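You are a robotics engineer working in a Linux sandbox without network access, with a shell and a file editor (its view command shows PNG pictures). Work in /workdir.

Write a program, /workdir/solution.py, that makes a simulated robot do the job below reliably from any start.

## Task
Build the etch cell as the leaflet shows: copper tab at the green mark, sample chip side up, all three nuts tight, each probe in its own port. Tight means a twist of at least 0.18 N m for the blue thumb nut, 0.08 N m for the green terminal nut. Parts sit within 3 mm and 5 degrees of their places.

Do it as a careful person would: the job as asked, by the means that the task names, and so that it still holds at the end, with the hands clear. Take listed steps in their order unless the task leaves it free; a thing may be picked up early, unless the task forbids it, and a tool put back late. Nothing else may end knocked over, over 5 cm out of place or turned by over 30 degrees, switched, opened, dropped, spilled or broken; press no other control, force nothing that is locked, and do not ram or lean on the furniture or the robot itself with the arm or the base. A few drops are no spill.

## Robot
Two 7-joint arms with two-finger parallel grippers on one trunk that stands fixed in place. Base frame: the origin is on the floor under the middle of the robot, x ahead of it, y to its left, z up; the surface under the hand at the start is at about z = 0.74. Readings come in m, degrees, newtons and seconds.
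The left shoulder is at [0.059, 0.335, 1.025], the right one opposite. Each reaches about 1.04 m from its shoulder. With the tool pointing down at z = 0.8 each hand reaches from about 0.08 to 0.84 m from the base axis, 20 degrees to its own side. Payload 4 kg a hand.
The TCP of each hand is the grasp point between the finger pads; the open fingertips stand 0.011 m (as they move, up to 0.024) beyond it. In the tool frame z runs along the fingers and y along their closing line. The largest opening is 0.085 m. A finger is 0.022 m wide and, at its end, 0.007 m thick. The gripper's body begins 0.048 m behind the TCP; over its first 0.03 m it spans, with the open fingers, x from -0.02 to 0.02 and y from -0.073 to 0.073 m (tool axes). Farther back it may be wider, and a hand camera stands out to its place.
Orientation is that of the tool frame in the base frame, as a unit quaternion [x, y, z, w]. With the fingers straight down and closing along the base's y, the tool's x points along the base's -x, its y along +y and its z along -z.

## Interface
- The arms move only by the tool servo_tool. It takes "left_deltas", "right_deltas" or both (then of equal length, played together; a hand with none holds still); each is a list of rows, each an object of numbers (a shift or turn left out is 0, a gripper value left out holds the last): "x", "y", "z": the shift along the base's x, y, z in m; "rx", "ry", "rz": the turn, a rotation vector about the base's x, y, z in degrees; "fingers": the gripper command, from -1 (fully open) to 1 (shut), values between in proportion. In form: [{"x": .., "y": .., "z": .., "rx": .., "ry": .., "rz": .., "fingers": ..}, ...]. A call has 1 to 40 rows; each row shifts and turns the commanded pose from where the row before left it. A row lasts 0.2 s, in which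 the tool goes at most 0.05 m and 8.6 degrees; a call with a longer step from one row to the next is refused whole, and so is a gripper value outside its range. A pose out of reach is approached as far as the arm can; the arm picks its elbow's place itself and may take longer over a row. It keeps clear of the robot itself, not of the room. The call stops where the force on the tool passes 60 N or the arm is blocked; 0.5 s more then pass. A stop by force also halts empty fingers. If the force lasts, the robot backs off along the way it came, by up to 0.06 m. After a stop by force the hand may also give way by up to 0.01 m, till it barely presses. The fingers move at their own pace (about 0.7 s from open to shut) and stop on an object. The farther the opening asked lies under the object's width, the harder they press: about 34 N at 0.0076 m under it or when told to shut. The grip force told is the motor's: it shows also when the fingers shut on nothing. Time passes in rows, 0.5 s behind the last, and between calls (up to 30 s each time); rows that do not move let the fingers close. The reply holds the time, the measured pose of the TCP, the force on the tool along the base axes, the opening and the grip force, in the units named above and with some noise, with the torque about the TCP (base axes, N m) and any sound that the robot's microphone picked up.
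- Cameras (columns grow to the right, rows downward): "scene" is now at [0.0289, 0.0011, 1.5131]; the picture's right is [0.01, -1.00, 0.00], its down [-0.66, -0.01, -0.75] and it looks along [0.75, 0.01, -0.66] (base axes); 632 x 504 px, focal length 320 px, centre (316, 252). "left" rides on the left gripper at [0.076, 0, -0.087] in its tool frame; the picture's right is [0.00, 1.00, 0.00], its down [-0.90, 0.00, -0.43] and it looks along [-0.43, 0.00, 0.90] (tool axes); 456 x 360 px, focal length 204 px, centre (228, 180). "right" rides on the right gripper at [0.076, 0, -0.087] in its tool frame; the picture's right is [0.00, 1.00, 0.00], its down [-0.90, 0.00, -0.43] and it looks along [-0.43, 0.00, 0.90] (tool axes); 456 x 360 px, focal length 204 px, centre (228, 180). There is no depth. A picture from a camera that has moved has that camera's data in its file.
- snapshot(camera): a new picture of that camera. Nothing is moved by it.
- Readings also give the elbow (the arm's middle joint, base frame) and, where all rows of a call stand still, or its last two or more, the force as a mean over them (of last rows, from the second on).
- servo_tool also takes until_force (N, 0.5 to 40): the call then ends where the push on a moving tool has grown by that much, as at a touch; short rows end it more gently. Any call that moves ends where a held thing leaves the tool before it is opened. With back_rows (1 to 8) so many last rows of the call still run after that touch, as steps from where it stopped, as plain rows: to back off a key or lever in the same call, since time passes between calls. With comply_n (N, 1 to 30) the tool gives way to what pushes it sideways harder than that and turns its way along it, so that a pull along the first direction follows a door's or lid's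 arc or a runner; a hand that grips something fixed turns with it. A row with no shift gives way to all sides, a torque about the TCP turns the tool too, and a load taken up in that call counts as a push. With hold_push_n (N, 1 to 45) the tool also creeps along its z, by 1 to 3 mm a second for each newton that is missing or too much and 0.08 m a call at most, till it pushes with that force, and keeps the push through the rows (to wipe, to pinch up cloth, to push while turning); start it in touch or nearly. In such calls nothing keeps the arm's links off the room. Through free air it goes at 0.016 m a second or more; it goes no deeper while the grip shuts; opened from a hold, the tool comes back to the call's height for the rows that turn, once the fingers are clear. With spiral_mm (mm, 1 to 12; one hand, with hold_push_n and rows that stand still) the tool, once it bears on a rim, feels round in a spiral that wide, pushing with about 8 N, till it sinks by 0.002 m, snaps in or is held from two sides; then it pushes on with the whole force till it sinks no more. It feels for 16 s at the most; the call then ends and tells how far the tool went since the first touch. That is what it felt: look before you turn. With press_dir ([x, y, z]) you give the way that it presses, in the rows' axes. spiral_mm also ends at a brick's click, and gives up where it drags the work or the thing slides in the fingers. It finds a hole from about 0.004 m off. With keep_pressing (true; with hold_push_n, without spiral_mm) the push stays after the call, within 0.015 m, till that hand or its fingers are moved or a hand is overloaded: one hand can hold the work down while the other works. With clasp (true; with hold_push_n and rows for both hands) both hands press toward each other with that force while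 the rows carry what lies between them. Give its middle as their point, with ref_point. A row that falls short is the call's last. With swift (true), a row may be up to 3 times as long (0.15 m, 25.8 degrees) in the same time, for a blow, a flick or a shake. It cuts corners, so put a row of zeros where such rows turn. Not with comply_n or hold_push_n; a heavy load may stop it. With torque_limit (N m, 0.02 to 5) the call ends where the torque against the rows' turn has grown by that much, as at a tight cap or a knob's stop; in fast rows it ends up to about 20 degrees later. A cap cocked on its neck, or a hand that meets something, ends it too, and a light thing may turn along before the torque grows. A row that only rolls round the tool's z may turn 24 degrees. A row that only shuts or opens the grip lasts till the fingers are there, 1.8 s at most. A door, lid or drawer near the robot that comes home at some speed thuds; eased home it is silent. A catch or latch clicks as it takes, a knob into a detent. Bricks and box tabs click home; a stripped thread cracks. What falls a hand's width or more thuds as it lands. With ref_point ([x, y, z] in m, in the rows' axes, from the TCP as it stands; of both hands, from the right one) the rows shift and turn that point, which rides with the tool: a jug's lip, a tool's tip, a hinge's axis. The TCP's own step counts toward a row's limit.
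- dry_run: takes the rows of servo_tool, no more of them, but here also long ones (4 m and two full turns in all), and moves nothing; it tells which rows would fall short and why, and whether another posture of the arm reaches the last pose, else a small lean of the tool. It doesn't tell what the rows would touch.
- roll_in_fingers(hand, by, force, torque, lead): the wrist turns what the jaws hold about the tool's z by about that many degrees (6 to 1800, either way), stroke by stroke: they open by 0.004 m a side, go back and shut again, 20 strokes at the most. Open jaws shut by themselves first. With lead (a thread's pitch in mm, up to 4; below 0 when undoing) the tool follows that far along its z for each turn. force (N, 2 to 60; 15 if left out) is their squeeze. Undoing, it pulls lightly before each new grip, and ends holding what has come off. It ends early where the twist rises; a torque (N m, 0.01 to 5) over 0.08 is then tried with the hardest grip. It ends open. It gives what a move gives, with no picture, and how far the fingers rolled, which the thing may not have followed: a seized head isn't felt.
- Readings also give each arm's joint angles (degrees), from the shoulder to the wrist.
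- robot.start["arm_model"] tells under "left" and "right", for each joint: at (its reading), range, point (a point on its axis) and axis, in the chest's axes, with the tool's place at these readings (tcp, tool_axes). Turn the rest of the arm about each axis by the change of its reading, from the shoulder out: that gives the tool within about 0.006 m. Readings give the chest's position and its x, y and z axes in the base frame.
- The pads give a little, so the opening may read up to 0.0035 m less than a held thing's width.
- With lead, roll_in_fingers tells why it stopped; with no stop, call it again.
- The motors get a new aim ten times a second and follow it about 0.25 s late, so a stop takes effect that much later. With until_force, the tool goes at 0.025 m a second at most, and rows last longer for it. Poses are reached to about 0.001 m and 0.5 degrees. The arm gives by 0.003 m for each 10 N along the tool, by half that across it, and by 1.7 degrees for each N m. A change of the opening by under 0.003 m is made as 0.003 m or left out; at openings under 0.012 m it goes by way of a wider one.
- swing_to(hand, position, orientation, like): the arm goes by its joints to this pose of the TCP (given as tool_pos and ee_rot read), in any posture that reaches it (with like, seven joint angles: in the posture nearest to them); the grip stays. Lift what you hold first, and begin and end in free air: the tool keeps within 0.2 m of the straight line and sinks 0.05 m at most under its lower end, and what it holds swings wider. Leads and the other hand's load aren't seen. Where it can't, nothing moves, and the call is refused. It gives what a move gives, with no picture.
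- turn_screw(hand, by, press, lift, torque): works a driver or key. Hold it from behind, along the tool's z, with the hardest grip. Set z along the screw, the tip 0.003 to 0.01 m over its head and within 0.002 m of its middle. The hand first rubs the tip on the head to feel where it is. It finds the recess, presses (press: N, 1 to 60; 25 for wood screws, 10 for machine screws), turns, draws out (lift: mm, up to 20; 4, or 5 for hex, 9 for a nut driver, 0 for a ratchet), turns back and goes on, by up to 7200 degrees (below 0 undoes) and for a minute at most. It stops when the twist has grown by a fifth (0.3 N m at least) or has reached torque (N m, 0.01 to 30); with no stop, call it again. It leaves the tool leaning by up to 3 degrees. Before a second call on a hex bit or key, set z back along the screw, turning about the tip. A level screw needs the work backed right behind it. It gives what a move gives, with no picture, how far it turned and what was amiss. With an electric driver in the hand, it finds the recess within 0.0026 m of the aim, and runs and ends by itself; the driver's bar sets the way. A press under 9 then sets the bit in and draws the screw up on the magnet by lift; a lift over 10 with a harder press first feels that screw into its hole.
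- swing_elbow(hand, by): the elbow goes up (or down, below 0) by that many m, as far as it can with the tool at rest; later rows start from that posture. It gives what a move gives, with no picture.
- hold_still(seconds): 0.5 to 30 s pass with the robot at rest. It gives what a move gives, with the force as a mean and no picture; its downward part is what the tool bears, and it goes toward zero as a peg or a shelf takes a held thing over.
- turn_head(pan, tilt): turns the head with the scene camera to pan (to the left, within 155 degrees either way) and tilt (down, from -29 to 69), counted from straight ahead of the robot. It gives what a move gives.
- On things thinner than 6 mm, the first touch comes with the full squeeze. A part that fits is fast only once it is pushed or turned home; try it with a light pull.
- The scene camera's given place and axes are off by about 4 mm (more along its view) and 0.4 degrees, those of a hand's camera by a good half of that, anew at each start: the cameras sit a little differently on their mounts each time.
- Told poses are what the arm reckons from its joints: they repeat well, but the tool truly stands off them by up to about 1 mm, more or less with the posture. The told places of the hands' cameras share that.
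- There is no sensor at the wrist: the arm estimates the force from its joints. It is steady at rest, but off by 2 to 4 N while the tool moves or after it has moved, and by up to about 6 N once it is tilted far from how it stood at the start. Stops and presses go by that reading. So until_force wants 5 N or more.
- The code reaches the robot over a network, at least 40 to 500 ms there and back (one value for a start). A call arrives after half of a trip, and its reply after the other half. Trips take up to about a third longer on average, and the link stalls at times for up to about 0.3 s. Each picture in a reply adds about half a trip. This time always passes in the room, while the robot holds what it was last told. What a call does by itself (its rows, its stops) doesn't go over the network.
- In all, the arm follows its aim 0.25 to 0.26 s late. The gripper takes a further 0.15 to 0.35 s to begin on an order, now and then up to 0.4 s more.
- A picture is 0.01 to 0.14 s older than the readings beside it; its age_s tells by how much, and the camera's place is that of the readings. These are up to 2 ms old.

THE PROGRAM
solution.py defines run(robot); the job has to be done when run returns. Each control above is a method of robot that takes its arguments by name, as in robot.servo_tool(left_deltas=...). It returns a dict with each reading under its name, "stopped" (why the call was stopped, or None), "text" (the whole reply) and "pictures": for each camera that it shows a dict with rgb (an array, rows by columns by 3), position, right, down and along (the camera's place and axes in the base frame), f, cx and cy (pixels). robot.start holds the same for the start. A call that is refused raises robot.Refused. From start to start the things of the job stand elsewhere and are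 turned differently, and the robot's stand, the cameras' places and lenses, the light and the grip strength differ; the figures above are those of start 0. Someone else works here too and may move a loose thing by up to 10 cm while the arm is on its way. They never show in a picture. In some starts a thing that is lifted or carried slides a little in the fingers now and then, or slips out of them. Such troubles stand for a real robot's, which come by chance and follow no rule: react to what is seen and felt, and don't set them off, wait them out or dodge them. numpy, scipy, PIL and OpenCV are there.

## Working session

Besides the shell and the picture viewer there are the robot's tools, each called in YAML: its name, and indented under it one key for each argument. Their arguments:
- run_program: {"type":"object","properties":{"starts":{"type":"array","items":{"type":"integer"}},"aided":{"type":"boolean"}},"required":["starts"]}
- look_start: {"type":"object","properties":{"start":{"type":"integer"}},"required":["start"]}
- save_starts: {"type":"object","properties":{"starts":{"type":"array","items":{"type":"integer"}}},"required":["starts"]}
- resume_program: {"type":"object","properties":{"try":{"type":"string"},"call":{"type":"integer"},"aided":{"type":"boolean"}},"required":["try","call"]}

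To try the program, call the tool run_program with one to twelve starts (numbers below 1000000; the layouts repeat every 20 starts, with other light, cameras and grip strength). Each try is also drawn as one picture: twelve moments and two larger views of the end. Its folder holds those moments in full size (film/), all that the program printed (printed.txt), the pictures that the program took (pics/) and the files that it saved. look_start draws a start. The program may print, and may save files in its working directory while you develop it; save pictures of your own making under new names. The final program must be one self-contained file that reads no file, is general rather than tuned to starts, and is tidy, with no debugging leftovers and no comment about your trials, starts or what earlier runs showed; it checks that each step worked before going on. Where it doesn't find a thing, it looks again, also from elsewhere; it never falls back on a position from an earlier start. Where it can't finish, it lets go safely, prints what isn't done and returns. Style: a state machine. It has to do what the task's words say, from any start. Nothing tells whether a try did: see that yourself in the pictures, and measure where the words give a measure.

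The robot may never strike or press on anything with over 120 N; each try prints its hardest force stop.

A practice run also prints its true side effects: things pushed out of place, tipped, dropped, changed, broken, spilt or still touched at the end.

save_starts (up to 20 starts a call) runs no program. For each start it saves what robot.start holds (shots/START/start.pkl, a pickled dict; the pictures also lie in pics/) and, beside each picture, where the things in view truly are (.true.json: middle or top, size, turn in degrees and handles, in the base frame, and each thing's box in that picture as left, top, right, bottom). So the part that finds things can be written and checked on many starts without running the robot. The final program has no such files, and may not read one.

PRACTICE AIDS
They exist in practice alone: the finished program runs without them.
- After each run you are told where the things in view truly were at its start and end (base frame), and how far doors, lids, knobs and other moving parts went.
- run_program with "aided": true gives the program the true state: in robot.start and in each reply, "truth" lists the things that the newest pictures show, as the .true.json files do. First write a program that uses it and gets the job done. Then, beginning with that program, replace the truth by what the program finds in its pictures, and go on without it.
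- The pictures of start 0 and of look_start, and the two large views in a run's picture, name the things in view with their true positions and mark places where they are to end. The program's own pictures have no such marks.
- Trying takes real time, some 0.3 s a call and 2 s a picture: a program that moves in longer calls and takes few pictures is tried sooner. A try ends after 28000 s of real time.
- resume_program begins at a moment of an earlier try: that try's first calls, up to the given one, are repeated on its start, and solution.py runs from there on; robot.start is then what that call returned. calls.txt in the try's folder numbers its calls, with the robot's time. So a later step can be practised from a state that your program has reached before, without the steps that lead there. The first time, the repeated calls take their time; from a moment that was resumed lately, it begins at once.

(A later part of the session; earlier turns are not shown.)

```bash
cd /workdir; ls -la . src dev; cat src/a_model.py
```

```text
.:
total 40
drwxr-xr-x  8 agent agent 4096 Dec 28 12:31 .
drwxr-xr-x 22 root  root  4096 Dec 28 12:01 ..
drwxr-xr-x  2 agent agent 4096 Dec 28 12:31 dev
drwxr-xr-x  2 agent agent 4096 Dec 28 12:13 pics
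drwxr-xr-x  7 agent agent 4096 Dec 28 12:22 runs
drwxr-xr-x 22 agent agent 4096 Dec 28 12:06 shots
-rw-r--r--  1 agent agent 3134 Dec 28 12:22 solution.py
drwxr-xr-x  2 agent agent 4096 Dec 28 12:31 src
drwxr-xr-x  3 agent agent 4096 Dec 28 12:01 start0

dev:
total 92
drwxr-xr-x 2 agent agent  4096 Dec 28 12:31 .
drwxr-xr-x 8 agent agent  4096 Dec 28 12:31 ..
-rw-r--r-- 1 agent agent   880 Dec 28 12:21 cal.pkl
-rw-r--r-- 1 agent agent 31664 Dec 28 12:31 cell_all.py
-rw-r--r-- 1 agent agent  2253 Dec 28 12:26 cols.py
-rw-r--r-- 1 agent agent   973 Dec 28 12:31 core.py
-rw-r--r-- 1 agent agent  2008 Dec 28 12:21 geo.py
-rw-r--r-- 1 agent agent  2112 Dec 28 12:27 geo2.py
-rw-r--r-- 1 agent agent  1380 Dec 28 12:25 grip.py
-rw-r--r-- 1 agent agent   466 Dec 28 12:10 leaf.py
-rw-r--r-- 1 agent agent   790 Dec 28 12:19 lib.py
-rw-r--r-- 1 agent agent  4278 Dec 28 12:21 meas.py
-rw-r--r-- 1 agent agent   745 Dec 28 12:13 mont.py
-rw-r--r-- 1 agent agent  1748 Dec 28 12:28 pads.py
-rw-r--r-- 1 agent agent  1148 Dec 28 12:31 t1.py

src:
total 44
drwxr-xr-x 2 agent agent  4096 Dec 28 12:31 .
drwxr-xr-x 8 agent agent  4096 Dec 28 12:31 ..
-rw-r--r-- 1 agent agent 12618 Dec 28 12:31 a_model.py
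-rw-r--r-- 1 agent agent 19046 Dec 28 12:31 b_vision.py
"""Builds the etch cell that the leaflet shows, with two arms and their hand cameras.

Lengths are in millimetres and angles in degrees; poses are 4 x 4 matrices in the base frame.
A part's own frame lies in the middle of its underside, with x along its length and z up.
"""
from dataclasses import dataclass, field
from enum import Enum, auto
from functools import lru_cache
from itertools import product

import cv2
import numpy as np
from numpy.linalg import inv, norm
from scipy.spatial.transform import Rotation


# ---------------------------------------------------------------------------------------------
# Poses
# ---------------------------------------------------------------------------------------------

UP = np.array([0.0, 0.0, 1.0])


def frame(shift=(0, 0, 0), turn=(0, 0, 0)):
    """The pose with this origin and rotation vector."""
    pose = np.eye(4)
    pose[:3, :3] = cv2.Rodrigues(np.radians(np.asarray(turn, float)))[0]
    pose[:3, 3] = shift
    return pose


def level(position, yaw=0.0):
    return frame(position, (0, 0, yaw))


def shifted(pose, by):
    return frame(by) @ pose


def raised(pose, by):
    return shifted(pose, by * UP)


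def at_height(pose, z):
    return raised(pose, z - pose[2, 3])


def turned(pose, turn, about):
    """The pose turned by a rotation vector of the base frame about a point."""
    return frame(about, turn) @ shifted(pose, -np.asarray(about, float))


def carry(pose, points):
    return np.asarray(points, float) @ pose[:3, :3].T + pose[:3, 3]


def turn_between(start, end):
    return Rotation.from_matrix(end[:3, :3] @ start[:3, :3].T).as_rotvec(degrees=True)


def turn_onto(start, end):
    """The smallest rotation vector that takes one direction into another."""
    axis = np.cross(start, end)
    if norm(axis) < 1e-9:
        return np.array([0.0 if np.dot(start, end) > 0 else 180.0, 0.0, 0.0])
    return axis / norm(axis) * np.degrees(np.arctan2(norm(axis), np.dot(start, end)))


def bearing(vector):
    return np.degrees(np.arctan2(vector[1], vector[0]))


def heading(angle):
    return np.array([np.cos(np.radians(angle)), np.sin(np.radians(angle)), 0.0])


def yaw_of(pose):
    return bearing(pose[:3, 0])


def tilt_of(pose):
    return np.degrees(np.arccos(np.clip(pose[2, 2], -1, 1)))


def apart(first, second):
    """The distance of two poses in the table's plane."""
    return norm(first[:2, 3] - second[:2, 3])


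def circle(radius, z, count=24):
    angles = np.linspace(0, 2 * np.pi, count, endpoint=False)
    return np.c_[radius * np.cos(angles), radius * np.sin(angles), np.full(count, z)]


# ---------------------------------------------------------------------------------------------
# The kit
# ---------------------------------------------------------------------------------------------

@dataclass(frozen=True)
class Colour:
    """A range of hue (degrees), saturation and value, with soft borders."""
    hue: tuple = (0, 360)
    saturation: tuple = (-1, 2)
    value: tuple = (-1, 2)

    def match(self, hsv):
        def within(x, limits, soft):
            return np.clip(0.5 + np.minimum(x - limits[0], limits[1] - x) / soft, 0, 1)

        match = within(hsv[..., 1], self.saturation, 0.06) * within(hsv[..., 2], self.value, 0.08)
        half = (self.hue[1] - self.hue[0]) / 2
        if half < 180:
            off = (hsv[..., 0] - self.hue[0] - half + 180) % 360 - 180
            match = match * within(off, (-half, half), 6)
        return match


@dataclass(frozen=True)
class Box:
    length: float
    width: float
    bottom: float
    top: float
    x: float = 0.0
    y: float = 0.0

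    def corners(self):
        return np.array([(self.x + i * self.length / 2, self.y + j * self.width / 2, z)
                         for z in (self.bottom, self.top) for i, j in ((-1, -1), (1, -1), (1, 1), (-1, 1))])

    def outline(self):
        return Outline([tuple(c[:2]) for c in self.corners()[[0, 1, 2, 3, 0]]], self.top, self.top - self.bottom)


@dataclass(frozen=True, eq=False)
class Outline:
    """The edge of a top face, with the face to its left and a wall of some depth under it."""
    path: list
    z: float
    depth: float


@dataclass(frozen=True, eq=False)
class Slab:
    """A part made of boxes, known by the edges of its top faces. The fingers take it by boxes[0]."""
    name: str
    colour: Colour
    boxes: tuple
    outlines: tuple
    holes: tuple = ()           # x, radius, z and depth of each
    turns: tuple = (0, 180)     # the yaws at which it looks the same

    @property
    def width(self):
        return self.boxes[0].width

    @property
    def height(self):
        return max(box.top for box in self.boxes)


@dataclass(frozen=True, eq=False)
class Round:
    """A turned part, known by the silhouette of its coloured cylinder, which the fingers take."""
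    name: str
    colour: Colour
    width: float
    low: float                  # where the coloured cylinder begins and ends
    high: float
    height: float
    stem: float = 0.0           # the diameter of what lies under it
    turns: tuple = tuple(range(0, 360, 15))

    @property
    def middle(self):
        return (self.low + self.high) / 2

    @property
    def boxes(self):
        return (Box(self.width, self.width, self.low, self.high), Box(self.stem, self.stem, 0, self.height))

    def rims(self):
        return np.vstack([circle(self.width / 2, self.low), circle(self.width / 2, self.high)])

    def hull(self):
        return np.vstack([self.rims(), circle(self.stem / 2, 0, 12)])


TABLE_Z = 740.0
STUD_X, STUD_TOP = 86.0, 78.0               # in the base's frame
TERMINAL_Y, TERMINAL_TOP = -58.0, 19.0      # in the copper plate's frame
TRAY_FLOOR = 8.0


def plate(name, colour, width, thickness, window):
    box = Box(196, width, 0, thickness)
    holes = tuple((x, r, thickness, thickness) for x, r in ((-STUD_X, 4.7), (STUD_X, 4.7), (0, window)))
    return Slab(name, colour, (box,), (box.outline(),), holes)


def tray(name, fittings):
    rims = [Box(4, 300, 0, 11, x=s * 118) for s in (-1, 1)] + [Box(240, 4, 0, 11, y=s * 148) for s in (-1, 1)]
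    return Slab(name, Colour((155, 192), (0.15, 0.7), (0.2, 2)), (Box(240, 300, 0, TRAY_FLOOR), *rims, *fittings),
                (Box(240, 300, 0, 11).outline(),))


def probe(name, colour):
    return Round(name, colour, 14, 44, 68, 75, stem=6)


BASE = Slab("base", Colour((185, 240), (0.08, 0.45), (0.15, 0.68)),
            (Box(230, 150, 0, 20), Box(8, 8, 20, STUD_TOP, x=-STUD_X), Box(8, 8, 20, STUD_TOP, x=STUD_X)),
            (Box(230, 150, 0, 20).outline(),))
COPPER = Slab("copper plate", Colour((5, 40), (0.36, 2), (0.2, 2)),
              (Box(196, 36, 0, 5), Box(24, 48, 0, 5, y=-42), Box(6, 6, 5, TERMINAL_TOP, y=TERMINAL_Y)),
              (Outline([(-98, -18), (-12, -18), (-12, -66), (12, -66), (12, -18), (98, -18), (98, 18), (-98, 18),
                        (-98, -18)], 5, 5),),
              ((-STUD_X, 4.7, 5, 5), (STUD_X, 4.7, 5, 5)), turns=(0,))
BEIGE = plate("beige sample plate", Colour((30, 62), (0.16, 0.5), (0.4, 2)), 48, 10, 15.7)
SEAL = plate("black seal plate", Colour(saturation=(-1, 0.33), value=(-1, 0.40)), 44, 5, 10)
BODY = Slab("white cell body", Colour(saturation=(-1, 0.15), value=(0.55, 2)),
            (Box(100, 52, 12, 55), Box(196, 52, 0, 12)),
            (Box(100, 52, 12, 55).outline(),
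             Outline([(-44.5, -20), (-44.5, 20), (44.5, 20), (44.5, -20), (-44.5, -20)], 55, 43),
             Outline([(50, -26), (98, -26), (98, 26), (50, 26)], 12, 12),
             Outline([(-50, 26), (-98, 26), (-98, -26), (-50, -26)], 12, 12)),
            ((-STUD_X, 4.6, 12, 12), (STUD_X, 4.6, 12, 12)))
PORTS_X = (-34.5, -11.5, 11.5, 34.5)
LID = Slab("grey lid", Colour((170, 290), (-1, 0.24), (0.4, 0.95)),
           (Box(100, 52, 6, 16), Box(87, 39, 0, 6)), (Box(100, 52, 6, 16).outline(),),
           tuple((x, 3.4, 16, 16) for x in PORTS_X))
RACK = Box(170, 26, TRAY_FLOOR, 54, y=122)
RACK_X = (-66, -22, 22, 66)
PLATE_TRAY = tray("plate tray", [Box(8, 230, TRAY_FLOOR, 16, x=s * 54, y=25) for s in (-1, 1)])
CELL_TRAY = tray("cell tray", [RACK])

GREEN = Colour((100, 153), (0.3, 2), (0.12, 2))
BLUE = Colour((207, 236), (0.36, 2), (0.2, 2))
CHIP = Round("purple chip sample", Colour((240, 300), (0.16, 2), (0.12, 2)), 30, 0, 10, 10)
RING = Round("orange ring", Colour((5, 35), (0.36, 2), (0.25, 2)), 22, 0, 5, 5)
THUMB_NUT = Round("blue thumb nut", BLUE, 27, 5, 16, 16, stem=17)
TERMINAL_NUT = Round("green terminal nut", GREEN, 22, 5, 16, 16, stem=14)
NUTS = (THUMB_NUT, TERMINAL_NUT)
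RED_PROBE = probe("red probe", Colour((340, 372), (0.4, 2), (0.2, 2)))
BLUE_PROBE = probe("blue probe", BLUE)
BLACK_PROBE = probe("black probe", Colour(saturation=(-1, 0.35), value=(-1, 0.42)))
YELLOW_PROBE = probe("yellow probe", Colour((40, 66), (0.48, 2), (0.3, 2)))
PROBES = (RED_PROBE, BLUE_PROBE, BLACK_PROBE, YELLOW_PROBE)     # from left to right, seen from the green mark


@dataclass(eq=False)
class Thing:
    kind: object
    pose: np.ndarray = None     # None while its place isn't known
    seated: bool = False


@dataclass(frozen=True)
class Step:
    """One line of the leaflet: a kind of part and its seat in the base's frame."""
    kind: object
    seat: tuple
    entry: float                # how high over its seat the part first meets what guides it
    twist: float = 0.0          # N m, for nuts


STEPS = (
    Step(COPPER, (0, 0, 20), STUD_TOP - 20),
    Step(BEIGE, (0, 0, 25), STUD_TOP - 25),
    Step(CHIP, (0, 0, 25), 10),
    Step(SEAL, (0, 0, 35), STUD_TOP - 35),
    Step(BODY, (0, 0, 40), STUD_TOP - 40),
    Step(RING, (-STUD_X, 0, 52), STUD_TOP - 52),
    Step(RING, (STUD_X, 0, 52), STUD_TOP - 52),
    Step(THUMB_NUT, (-STUD_X, 0, 57), STUD_TOP - 57, twist=0.18),
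    Step(THUMB_NUT, (STUD_X, 0, 57), STUD_TOP - 57, twist=0.18),
    Step(TERMINAL_NUT, (0, TERMINAL_Y, 25), TERMINAL_TOP - 5, twist=0.08),
    Step(LID, (0, 0, 89), 6),
    *(Step(kind, (x, 0, 61), 44) for kind, x in zip(PROBES, PORTS_X)),
)


# ---------------------------------------------------------------------------------------------
# The hand
# ---------------------------------------------------------------------------------------------

WIDEST = 85.0
PAD_HALF = 11.0
DOWN = frame(turn=(0, 180, 0))
CAMERA_IN_TOOL = frame((76, 0, -87), (0, -25.5, 0)) @ level((0, 0, 0), 90)


def tool_pose(position, yaw, tilt=0.0):
    """Fingers down, turned about the vertical, then tilted about the closing line (camera side up)."""
    return level(position, yaw) @ DOWN @ frame(turn=(0, tilt, 0))


def fingertip(opening):
    """How far the fingertips stand beyond the TCP; their links swing on an arc."""
    return np.sqrt(57.5 ** 2 - (opening / 2 - 5.5) ** 2) - 33.6


def finger_solids(opening):
    """Convex pieces of the fingers and their links, as (half width, profile in y and z)."""
    y, z = opening / 2, fingertip(opening)
    return [(PAD_HALF, [(y, z), (y + 7, z), (y + 8, z - 38), (y, z - 38)]),
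            (8.0, [(y + 7, z - 4), (y + 12, z - 14), (y + 15, z - 40), (y + 7, z - 40)]),
            (19.5, [(y + 1, z - 42), (y + 9, z - 38), (y + 16, z - 46), (24, -85), (5, -78)]),
            (14.0, [(y + 12, z - 42), (y + 32, z - 48), (72, -85), (30, -100), (y + 12, z - 55)])]


def gripper_hulls(opening):
    """The corner points of each convex piece of the gripper that its camera can see."""
    hulls = [np.array([(x, side * y, z) for x in (-half, half) for y, z in profile])
             for half, profile in finger_solids(opening) for side in (-1, 1)]
    return hulls + [np.array(list(product((-20, 18), (-30, 30), (-52, -80))), float)]


@lru_cache(maxsize=None)
def hand_points(opening):
    """Points on the outside of the fingers, the palm, the camera and the wrist."""
    points = []
    for spacing, (half, profile) in zip((3.5, 8, 6, 8), finger_solids(opening)):
        xs = np.linspace(-half, half, int(2 * half / spacing) + 2)
        for start, end in zip(profile, profile[1:] + profile[:1]):
            count = int(norm(np.subtract(end, start)) / (1.6 * spacing)) + 2
            for y, z in np.linspace(start, end, count)[:-1]:
                points += [(x, side * y, z) for x in xs for side in (-1, 1)]
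    points += product(np.linspace(-20, 20, 7), np.linspace(-30, 30, 9), (-48,))
    points += product(np.linspace(45, 85, 5), np.linspace(-45, 45, 7), (-150,))
    camera = carry(CAMERA_IN_TOOL, list(product((-17, 0, 17), (-17, 0, 17), (-30, -15, 0))))
    wrist = [circle(radius, z, 20) for radius, z in ((36, -75), (40, -100), (47, -140), (47, -200), (50, -300))]
    return np.vstack([points, camera, *wrist])
```

```bash
cd /workdir; cat src/b_vision.py; cat dev/core.py dev/lib.py dev/t1.py
```

```text
# ---------------------------------------------------------------------------------------------
# Pictures
# ---------------------------------------------------------------------------------------------

def to_hsv(rgb):
    return cv2.cvtColor(np.float32(rgb).reshape(-1, 1, 3) / 255, cv2.COLOR_RGB2HSV).reshape(rgb.shape)


def sample(image, pixels):
    """The image at an array of pixel positions with two leading axes; zero outside of it."""
    return cv2.remap(image, np.float32(pixels), None, cv2.INTER_LINEAR)


class View:
    """A picture with its camera. A hand camera shares `mount`, the error of its told place, with its arm."""

    def __init__(self, picture, mount=None, opening=None):
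        self.rgb = cv2.GaussianBlur(np.float32(picture["rgb"]), (0, 0), 0.6)
        self.focal = picture["f"]
        self.centre = np.array([picture["cx"], picture["cy"]]) - 0.5
        axes = np.array([picture["right"], picture["down"], picture["along"]]).T
        self.told = frame(1000 * np.array(picture["position"]), Rotation.from_matrix(axes).as_rotvec(degrees=True))
        self.tool = self.told @ inv(CAMERA_IN_TOOL)
        self.mount = np.zeros(6) if mount is None else mount
        self.on_hand = opening is not None
        self.free = np.zeros(self.rgb.shape[:2], np.float32)
        self.free[2:-2, 2:-2] = 1
        if self.on_hand:
            for hull in gripper_hulls(opening):
                corners = cv2.convexHull(np.int32(np.round(self.project(carry(self.tool, hull)))))
                cv2.fillConvexPoly(self.free, corners, 0)
            self.free = cv2.erode(self.free, np.ones((3, 3), np.uint8))

    def camera(self, mount=None):
        mount = self.mount if mount is None else mount
        return self.told @ frame(mount[:3], mount[3:])

    @property
    def eye(self):
        return self.camera()[:3, 3]

    def project(self, points, mount=None):
        local = carry(inv(self.camera(mount)), points)
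        return local[..., :2] / np.maximum(local[..., 2:], 1.0) * self.focal + self.centre

    def on_plane(self, pixel, z):
        ray = self.camera()[:3, :3] @ np.append((pixel - self.centre) / self.focal, 1)
        return self.eye + ray * (z - self.eye[2]) / min(ray[2], -1e-6)

    def scale(self, point):
        """Pixels per millimetre at a point."""
        return self.focal / max(carry(inv(self.camera()), point)[2], 1.0)

    def shows(self, pixels):
        return sample(self.free, pixels[None])[0] > 0.99

    def colours(self, points):
        """The HSV colours at those of the points that are in view."""
        pixels = self.project(points)
        seen = self.shows(pixels)
        return to_hsv(sample(self.rgb, pixels[None])[0])[seen]

    def trace(self, pixels, normals, span, colour=None):
        """Finds an edge along each outward normal: its offset, and whether there is a clear one."""
        steps = np.arange(-span - 2.5, span + 1.01, 0.5)
        along = normals[:, ::-1] * (1, -1)
        lines = pixels[:, None] + steps[:, None] * normals[:, None]
        profile = sum(sample(self.rgb, lines + k * along[:, None]) for k in (-1, 0, 1)) / 3
        slope = norm(profile[:, 4:] - profile[:, 2:-2], axis=2)
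        offsets = steps[3:-1]
        before, peak, after = slope[:, :-2], slope[:, 1:-1], slope[:, 2:]
        merit = np.sqrt(peak) * (peak >= before) * (peak > after) * np.exp(-0.5 * (offsets[1:-1] / span) ** 2)
        if colour is not None:
            inside = colour.match(to_hsv(profile[:, :-6]))
            merit *= 0.35 + 0.65 * inside
        rows, best = np.arange(len(pixels)), merit.argmax(axis=1)
        before, peak, after = before[rows, best], peak[rows, best], after[rows, best]
        offset = offsets[1:-1][best] + 0.25 * np.clip((after - before) / np.maximum(2 * peak - before - after, 1e-3), -1, 1)
        return offset, (merit[rows, best] > 0) & (peak > 5)


def solve(residuals, start, centre, sigma, rounds=3):
    """Robust least squares on residuals in units of their noise, with a normal prior on the unknowns."""
    x = np.array(start, float)
    free = np.flatnonzero(sigma)
    for _ in range(rounds):
        r = residuals(x)
        jacobian = np.array([(residuals(x + 0.01 * np.eye(len(x))[i]) - r) / 0.01 for i in free]).T
        weighted = jacobian.T / (1 + (r / 1.5) ** 2)
        prior = np.asarray(sigma, float)[free] ** -2
        x[free] -= np.linalg.solve(weighted @ jacobian + np.diag(prior), weighted @ r + prior * (x - centre)[free])
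    return x


@dataclass
class Fit:
    pose: np.ndarray
    quality: float


# ---------------------------------------------------------------------------------------------
# Finding slabs by their edges
# ---------------------------------------------------------------------------------------------

@lru_cache(maxsize=None)
def edge_samples(kind):
    """Points on the slab's edges, their outward normals and the depth of the wall under each."""
    points, normals, depths = [], [], []
    for outline in kind.outlines:
        for start, end in zip(np.array(outline.path[:-1], float), np.array(outline.path[1:], float)):
            length = norm(end - start)
            way = (end - start) / length
            for s in np.linspace(2.5, length - 2.5, int(length / (3 if length < 60 else 5))):
                points.append((*(start + s * way), outline.z))
                normals.append((way[1], -way[0], 0))
                depths.append(outline.depth)
    for x, radius, z, depth in kind.holes:
        ring = circle(1, 0, 12)
        points += list(ring * radius + (x, 0, z))
        normals += list(-ring)
        depths += [depth] * len(ring)
    return np.array(points), np.array(normals), np.array(depths, float)


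def hidden(eye, points, thing, margin):
    """Whether the thing's boxes, grown by a margin, stand between the eye and each point."""
    to_local = inv(thing.pose)
    start = carry(to_local, points)
    way = carry(to_local, eye) - start
    way[np.abs(way) < 1e-6] = 1e-6
    result = np.zeros(len(points), bool)
    for box in thing.kind.boxes:
        corners = box.corners()
        times = (np.array([corners[0] - margin, corners[6] + margin])[:, None] - start) / way
        result |= np.maximum(times.min(axis=0).max(axis=1), 0) < np.minimum(times.max(axis=0).min(axis=1), 1)
    return result


def image_normals(view, points, outward, along):
    pixels = view.project(points)
    tangent = view.project(points + 0.5 * along) - pixels
    normals = tangent[:, ::-1] * (1, -1) / np.maximum(norm(tangent, axis=1, keepdims=True), 1e-9)
    sign = np.sign(np.sum(normals * (view.project(points + 0.5 * outward) - pixels), axis=1))
    return pixels, normals * sign[:, None]


@dataclass
class Edges:
    """Model points, and the picture's edges that were matched to them."""
    view: View
    points: np.ndarray
    pixels: np.ndarray
    normals: np.ndarray
    noise: np.ndarray
    sought: int

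    def misses(self, pose, mount=None):
        return np.sum((self.view.project(carry(pose, self.points), mount) - self.pixels) * self.normals, axis=1)


def slab_edges(kind, pose, view, span, others=()):
    local, normals, depths = edge_samples(kind)
    points, outward = carry(pose, local), normals @ pose[:3, :3].T
    pixels, across = image_normals(view, points, outward, np.cross(pose[:3, 2], outward))
    seen = view.shows(pixels) & view.shows(pixels + 2 * across) & view.shows(pixels - 2 * across)
    seen &= ~hidden(view.eye, points, Thing(kind, pose), -0.3)
    for other in others:
        seen &= ~hidden(view.eye, points, other, 2.0)
    offset, clear = view.trace(pixels, across, span, kind.colour)
    # A wall that shows beside an edge brings a second edge, so such points count less.
    wall = np.sum((view.project(points - depths[:, None] * pose[:3, 2]) - pixels) * across, axis=1)
    noise = 0.12 * span + 0.3 * np.clip(wall, 0, 2.5)
    use = seen & clear
    return Edges(view, local[use], (pixels + offset[:, None] * across)[use], across[use], noise[use], int(seen.sum()))


def face_points(kind):
    """Points on the slab's top faces, a little inside their edges."""
    points, normals, _ = edge_samples(kind)
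    return points - 3 * normals


def face_match(kind, pose, views, others=()):
    """The share of the slab's top that has its colour."""
    colours = []
    for view in views:
        points = carry(pose, face_points(kind))
        seen = ~hidden(view.eye, points, Thing(kind, pose), -0.3)
        for other in others:
            seen &= ~hidden(view.eye, points, other, 1.0)
        if seen.any():
            colours.append(view.colours(points[seen]))
    colours = np.vstack(colours) if colours else np.zeros((0, 3))
    if len(colours) < 10:
        return 0.0
    return float(surface_match(kind, colours).mean())


def surface_match(kind, hsv):
    match = kind.colour.match(hsv)
    if kind is COPPER:      # glare bleaches the bare metal
        match = np.maximum(match, 0.6 * Colour(value=(0.93, 2)).match(hsv))
    return match


def fit_slab(kind, guess, views, sigma, spans=(7, 5, 3, 2, 2), others=()):
    """Fits the pose to the edges. sigma tells how well the guess is known, in the slab's own axes."""
    x = np.zeros(6)
    for span in spans:
        found = [slab_edges(kind, guess @ frame(x[:3], x[3:]), view, span, others) for view in views]
        if sum(len(edges.points) for edges in found) < 20:
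            return Fit(guess, 0.0)
        x = solve(lambda v: np.concatenate([e.misses(guess @ frame(v[:3], v[3:])) / e.noise for e in found]),
                  x, np.zeros(6), sigma)
    pose = guess @ frame(x[:3], x[3:])
    close = sum(np.sum(np.abs(edges.misses(pose)) < 0.7 + edges.noise) for edges in found)
    share = close / sum(edges.sought for edges in found)
    return Fit(pose, share * min(1.0, face_match(kind, pose, views, others) / 0.5))


WORKSPACE = ((270, -700), (870, 700))


def slab_candidates(kind, view, z, count=4):
    """Rough poses of a slab whose underside is near z, by matching its outline in a top view."""
    cell = 4.0 if max(kind.boxes[0].length, kind.width) > 200 or not view.on_hand else 2.5
    outline = kind.outlines[0]
    xs, ys = (np.arange(low - 100, high + 100, cell) for low, high in zip(*WORKSPACE))
    grid = np.dstack([*np.meshgrid(xs, ys), np.full((len(ys), len(xs)), z + outline.z)])
    pixels = view.project(grid)
    top = sample(view.rgb, pixels)
    valid = cv2.erode(np.float32(sample(view.free, pixels) > 0.99), np.ones((3, 3), np.uint8))
    match = np.float32(surface_match(kind, to_hsv(top)))
    slope_x, slope_y = (cv2.Sobel(top, cv2.CV_32F, *order, scale=cell / 20) for order in ((1, 0), (0, 1)))
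    local, normals, _ = edge_samples(kind)
    on_outline = (local[:, 2] == outline.z) & (np.abs(normals).max(axis=1) == 1)
    local, normals = local[on_outline], normals[on_outline]
    inside = local - (4 if kind is BODY else 8) * normals * (0.75 if kind is BODY else 1)
    half = int(np.abs(local[:, :2]).max() * 1.45 / cell) + 2

    def mean_over(image, points, yaw):
        kernel = np.zeros((2 * half + 1,) * 2, np.float32)
        cells = np.int32(np.round(carry(level((0, 0, 0), yaw), points)[:, :2] / cell)) + half
        np.add.at(kernel, (cells[:, 1], cells[:, 0]), 1 / len(points))
        seen, total = (cv2.filter2D(a, -1, kernel, borderType=cv2.BORDER_CONSTANT) for a in (valid, image * valid))
        return total / np.maximum(seen, 0.6)

    best, best_yaw = np.zeros(valid.shape), np.zeros(valid.shape)
    for yaw in np.arange(0, 360 // len(kind.turns), 4):
        score = mean_over(match, inside, yaw)
        for axis in (0, 1):
            way = heading(yaw + 90 * axis)
            across = norm(slope_x * way[0] + slope_y * way[1], axis=2)
            along = norm(slope_y * way[0] - slope_x * way[1], axis=2)
            edge = np.float32(np.clip((across - along) / 18, 0, 1))
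            score = score * mean_over(cv2.dilate(edge, np.ones((2, 2), np.uint8)),
                                      local[np.abs(normals[:, axis]) == 1], yaw).clip(0) ** (0.4, 0.8)[axis]
        best_yaw[score > best] = yaw
        best = np.maximum(best, score)
    poses = []
    while len(poses) < count and best.max() > 0.25:
        row, column = np.unravel_index(best.argmax(), best.shape)
        poses.append(level((xs[column], ys[row], z), best_yaw[row, column]))
        cv2.circle(best, (int(column), int(row)), int(20 / cell), 0, -1)
    return poses


def in_workspace(point):
    return bool(np.all(point[:2] > WORKSPACE[0]) and np.all(point[:2] < WORKSPACE[1]))


# ---------------------------------------------------------------------------------------------
# Finding round parts by their silhouettes
# ---------------------------------------------------------------------------------------------

WAYS = circle(1, 0, 24)[:, :2]


@dataclass
class Silhouette:
    """How far a patch of colour reaches in each of the WAYS in which its edge is seen."""
    view: View
    middle: np.ndarray
    area: float
    ways: np.ndarray
    extents: np.ndarray

    def misses(self, points):
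        return (self.view.project(points) @ self.ways.T).max(axis=0) - self.extents


def patches(view, colour):
    """The silhouettes of all patches of a colour."""
    zoom = 2
    big = cv2.resize(view.rgb, None, fx=zoom, fy=zoom, interpolation=cv2.INTER_LINEAR)
    mask = cv2.morphologyEx(np.uint8(colour.match(to_hsv(big)) > 0.5), cv2.MORPH_OPEN, np.ones((3, 3), np.uint8))
    result = []
    for contour in cv2.findContours(mask, cv2.RETR_EXTERNAL, cv2.CHAIN_APPROX_NONE)[0]:
        area = cv2.contourArea(cv2.convexHull(contour)) / zoom ** 2
        if area < 8:
            continue
        border = (contour[:, 0] + 0.5) / zoom - 0.5
        reach = border @ WAYS.T
        outermost = (reach > reach.max(axis=0) - 0.4).T
        tips = outermost @ border / outermost.sum(axis=1, keepdims=True)
        offset, clear = view.trace(tips, WAYS, 2, colour)
        use = clear & view.shows(tips + 2 * WAYS)
        middle = (border.min(axis=0) + border.max(axis=0)) / 2
        result.append(Silhouette(view, middle, area, WAYS[use], (np.sum(tips * WAYS, axis=1) + offset)[use]))
    return result


def patch_at(kind, view, point, within):
    """The patch of the part's colour and size that lies nearest to a point, if any."""
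    scale, pixel = view.scale(point), view.project(point)
    full = (kind.width * scale) ** 2
    fitting = [patch for patch in patches(view, kind.colour)
               if 0.15 < patch.area / full < 3.2 and norm(patch.middle - pixel) < within * scale and len(patch.ways) > 5]
    return min(fitting, key=lambda patch: norm(patch.middle - pixel), default=None)


def fit_round(kind, guess, silhouettes, sigma):
    """Fits the pose to the silhouettes. It turns about the middle of the coloured cylinder."""
    centred, rims = guess @ frame((0, 0, kind.middle)), kind.rims() - kind.middle * UP

    def misses(v):
        points = carry(centred @ frame(v[:3], v[3:6]), rims)
        return np.concatenate([silhouette.misses(points) + v[6] for silhouette in silhouettes])

    x = np.zeros(7)     # the last unknown is how much blur widens or narrows the patches
    for noise in (6, 2, 0.7, 0.35):
        x = solve(lambda v: misses(v) / noise, x, np.zeros(7), (*sigma, 0.08))
    pose = centred @ frame(x[:3], x[3:6]) @ frame((0, 0, -kind.middle))
    return Fit(pose, float(np.mean(np.exp(-0.5 * (misses(x) / 0.7) ** 2))))


def knob_face_match(kind, pose, views):
    """How much of the face that the pose takes for the knob's top is coloured, in the views that show it."""
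    points = carry(pose, circle(kind.stem / 2 - 1, kind.high))
    matches = [kind.colour.match(view.colours(points)) for view in views
               if np.dot(pose[:3, 2], view.eye - points[0]) > 0.2 * norm(view.eye - points[0])]
    return float(np.concatenate(matches).mean()) if sum(map(len, matches)) else None


def upturned(kind, pose):
    """The pose with the coloured cylinder in the same place, but the other way round."""
    return pose @ frame((0, 0, 2 * kind.middle), (180, 0, 0))


def fit_any_way_up(kind, point, silhouettes):
    """Fits a round part that may stand, lean or lie on its side."""
    axes = [(0, 0, 0)] + [90 * heading(angle) for angle in range(0, 180, 30)]
    fits = [fit_round(kind, frame(point, axis) @ frame((0, 0, -kind.middle)), silhouettes, (20, 20, 20, 30, 30, 0))
            for axis in axes]
    fit = max(fits, key=lambda f: f.quality)
    other = upturned(kind, fit.pose)
    if kind in NUTS:
        views = [silhouette.view for silhouette in silhouettes]
        this, that = (knob_face_match(kind, pose, views) for pose in (fit.pose, other))
        flip = (0.6 if this is None else this) < (0.6 if that is None else that)
    else:
        flip = tilt_of(fit.pose) > 90
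    return Fit(other if flip else fit.pose, fit.quality)


# ---------------------------------------------------------------------------------------------
# Calibrating a hand camera
# ---------------------------------------------------------------------------------------------

def pad_edges(view, span):
    """The outlines of the wide open finger pads, matched in the picture."""
    samples = []
    for side in (-1, 1):
        y, z = side * WIDEST / 2, 10.05
        samples += [((-10.2, y, z - back), (0, -side, 0), (0, 0, 1)) for back in np.linspace(5, 20, 5)]
        samples += [((x, y, z), (0, -side, 0), (1, 0, 0)) for x in np.linspace(-7, 7, 5)]
        samples += [((9.3, y + side * out, z), (1, 0, 0), (0, 1, 0)) for out in (2, 3, 4, 5)]
    local, outward, along = np.array(samples, float).transpose(1, 0, 2)
    axes = view.tool[:3, :3].T
    pixels, across = image_normals(view, carry(view.tool, local), outward @ axes, along @ axes)
    offset, clear = view.trace(pixels, across, span, Colour(value=(-1, 0.4)))
    found = pixels + offset[:, None] * across
    use = clear & (sample(view.rgb, (found + 3 * across)[None])[0].max(axis=1) > 100)
    return Edges(view, local[use], found[use], across[use], np.full(use.sum(), 0.15 * span), len(local))


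def calibrate(views, base):
    """Finds the views' mount error from the finger pads and from the base seen from several sides."""
    mount = views[0].mount
    x = np.zeros(6)
    for span in (9, 6, 4, 3, 2, 2):
        pads = [pad_edges(view, span) for view in views]
        pose = base @ level(x[:3], x[5])
        edges = [slab_edges(BASE, pose, view, span) for view in views]

        def residuals(v):
            moved = base @ level(v[:3], v[5])
            return np.concatenate([e.misses(moved, v[6:]) / e.noise for e in edges]
                                  + [e.misses(e.view.tool, v[6:]) / e.noise for e in pads])

        result = solve(residuals, np.append(x, mount), np.zeros(12), (20, 20, 3, 0, 0, 5, 3, 3, 3, 0.3, 0.3, 0.3), 4)
        x, mount[:] = result[:6], result[6:]
    pose = base @ level(x[:3], x[5])
    close = sum(np.sum(np.abs(e.misses(pose)) < 0.7 + e.noise) for e in edges)
    return Fit(pose, close / max(sum(e.sought for e in edges), 1))
import os,glob
os.environ['OMP_NUM_THREADS']='1'
exec(compile(''.join(open(f).read() for f in sorted(glob.glob('/workdir/src/*.py'))),'/workdir/dev/cell_all.py','exec'))
open('/workdir/dev/cell_all.py','w').write(''.join(open(f).read() for f in sorted(glob.glob('/workdir/src/*.py'))))
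import pickle,json,time
from lib import sheet,load
np.set_printoptions(precision=2,suppress=True,linewidth=200)
def overlay(view,items,sc=2):
    im=cv2.resize(view.rgb,None,fx=sc,fy=sc,interpolation=cv2.INTER_CUBIC).clip(0,255).astype(np.uint8).copy()
    for kind,pose in items:
        if pose is None: continue
        P=edge_samples(kind)[0] if isinstance(kind,Slab) else kind.hull()
        for u in (view.project(carry(pose,P))+.5)*sc-.5:
            if 0<=u[0]<im.shape[1]-1 and 0<=u[1]<im.shape[0]-1: im[int(round(u[1])),int(round(u[0]))]=(255,0,255)
    return im
def ps(T): return 'None' if T is None else '[%.1f %.1f %.1f yaw %.1f tilt %.1f]'%(*T[:3,3],yaw_of(T),tilt_of(T))
import pickle, numpy as np, cv2
from PIL import Image, ImageDraw
def load(run): return pickle.load(open(f'/workdir/runs/{run}/log.pkl','rb'))
def sheet(ims,cols,out,sc=1,rot=False,labels=None):
    L=[]
    for i,a in enumerate(ims):
        a=np.clip(a,0,255).astype(np.uint8)
        if a.ndim==2: a=np.dstack([a]*3)
        if rot: a=a[::-1,::-1]
        im=Image.fromarray(np.ascontiguousarray(a))
        if sc!=1: im=im.resize((int(im.width*sc),int(im.height*sc)),Image.BICUBIC)
        ImageDraw.Draw(im).text((3,3),str(labels[i] if labels else i),fill=(255,0,0))
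        L.append(im)
    w=max(i.width for i in L);h=max(i.height for i in L)
    W=Image.new('RGB',(w*cols,h*((len(L)+cols-1)//cols)))
    for i,im in enumerate(L): W.paste(im,((i%cols)*w,(i//cols)*h))
    W.save(out)
from core import *
NAMES={'etch cell base':(BASE,740),'copper contact plate':(COPPER,756),'beige sample plate':(BEIGE,756),'black seal plate':(SEAL,756),'white cell body':(BODY,748),'grey cell lid':(LID,748)}
print(CAMERA_IN_TOOL)
for run in('004_start2','004_start7'):
    L=load(run); m=np.zeros(6)
    vs=[View(l['pic'],m,85) for l in L]
    t=[t for t in L[-1]['truth'] if t['name']=='etch cell base'][0]
    t0=time.time(); f=calibrate([vs[i] for i in (14,15,16,17)],level((t['centre'][0]*1e3+4,t['centre'][1]*1e3-3,740),t['yaw']+1)); print(run,m,ps(f.pose),f.quality,time.time()-t0)
    for i in (0,4,5,28,38,43):
        v=vs[i] if i<43 else View(L[i]['pic'])
        if i==28: m[:]=0
        for n,(k,z) in list(NAMES.items())+[('t',(PLATE_TRAY,740))]:
            if i<28 and k in(BODY,LID) or 28<=i<43 and k in(COPPER,BEIGE,SEAL): continue
            t0=time.time(); C=slab_candidates(k,v,z); t1=time.time()
            F=[fit_slab(k,c,[v],(10,10,4,2,3,5)) for c in C]
            print(i,k.name,'%.1fs %.1fs'%(t1-t0,time.time()-t1),' '.join('%s q%.2f'%(ps(f.pose),f.quality) for f in F[:2]),['%.2f'%f.quality for f in F[2:]])
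    break
```

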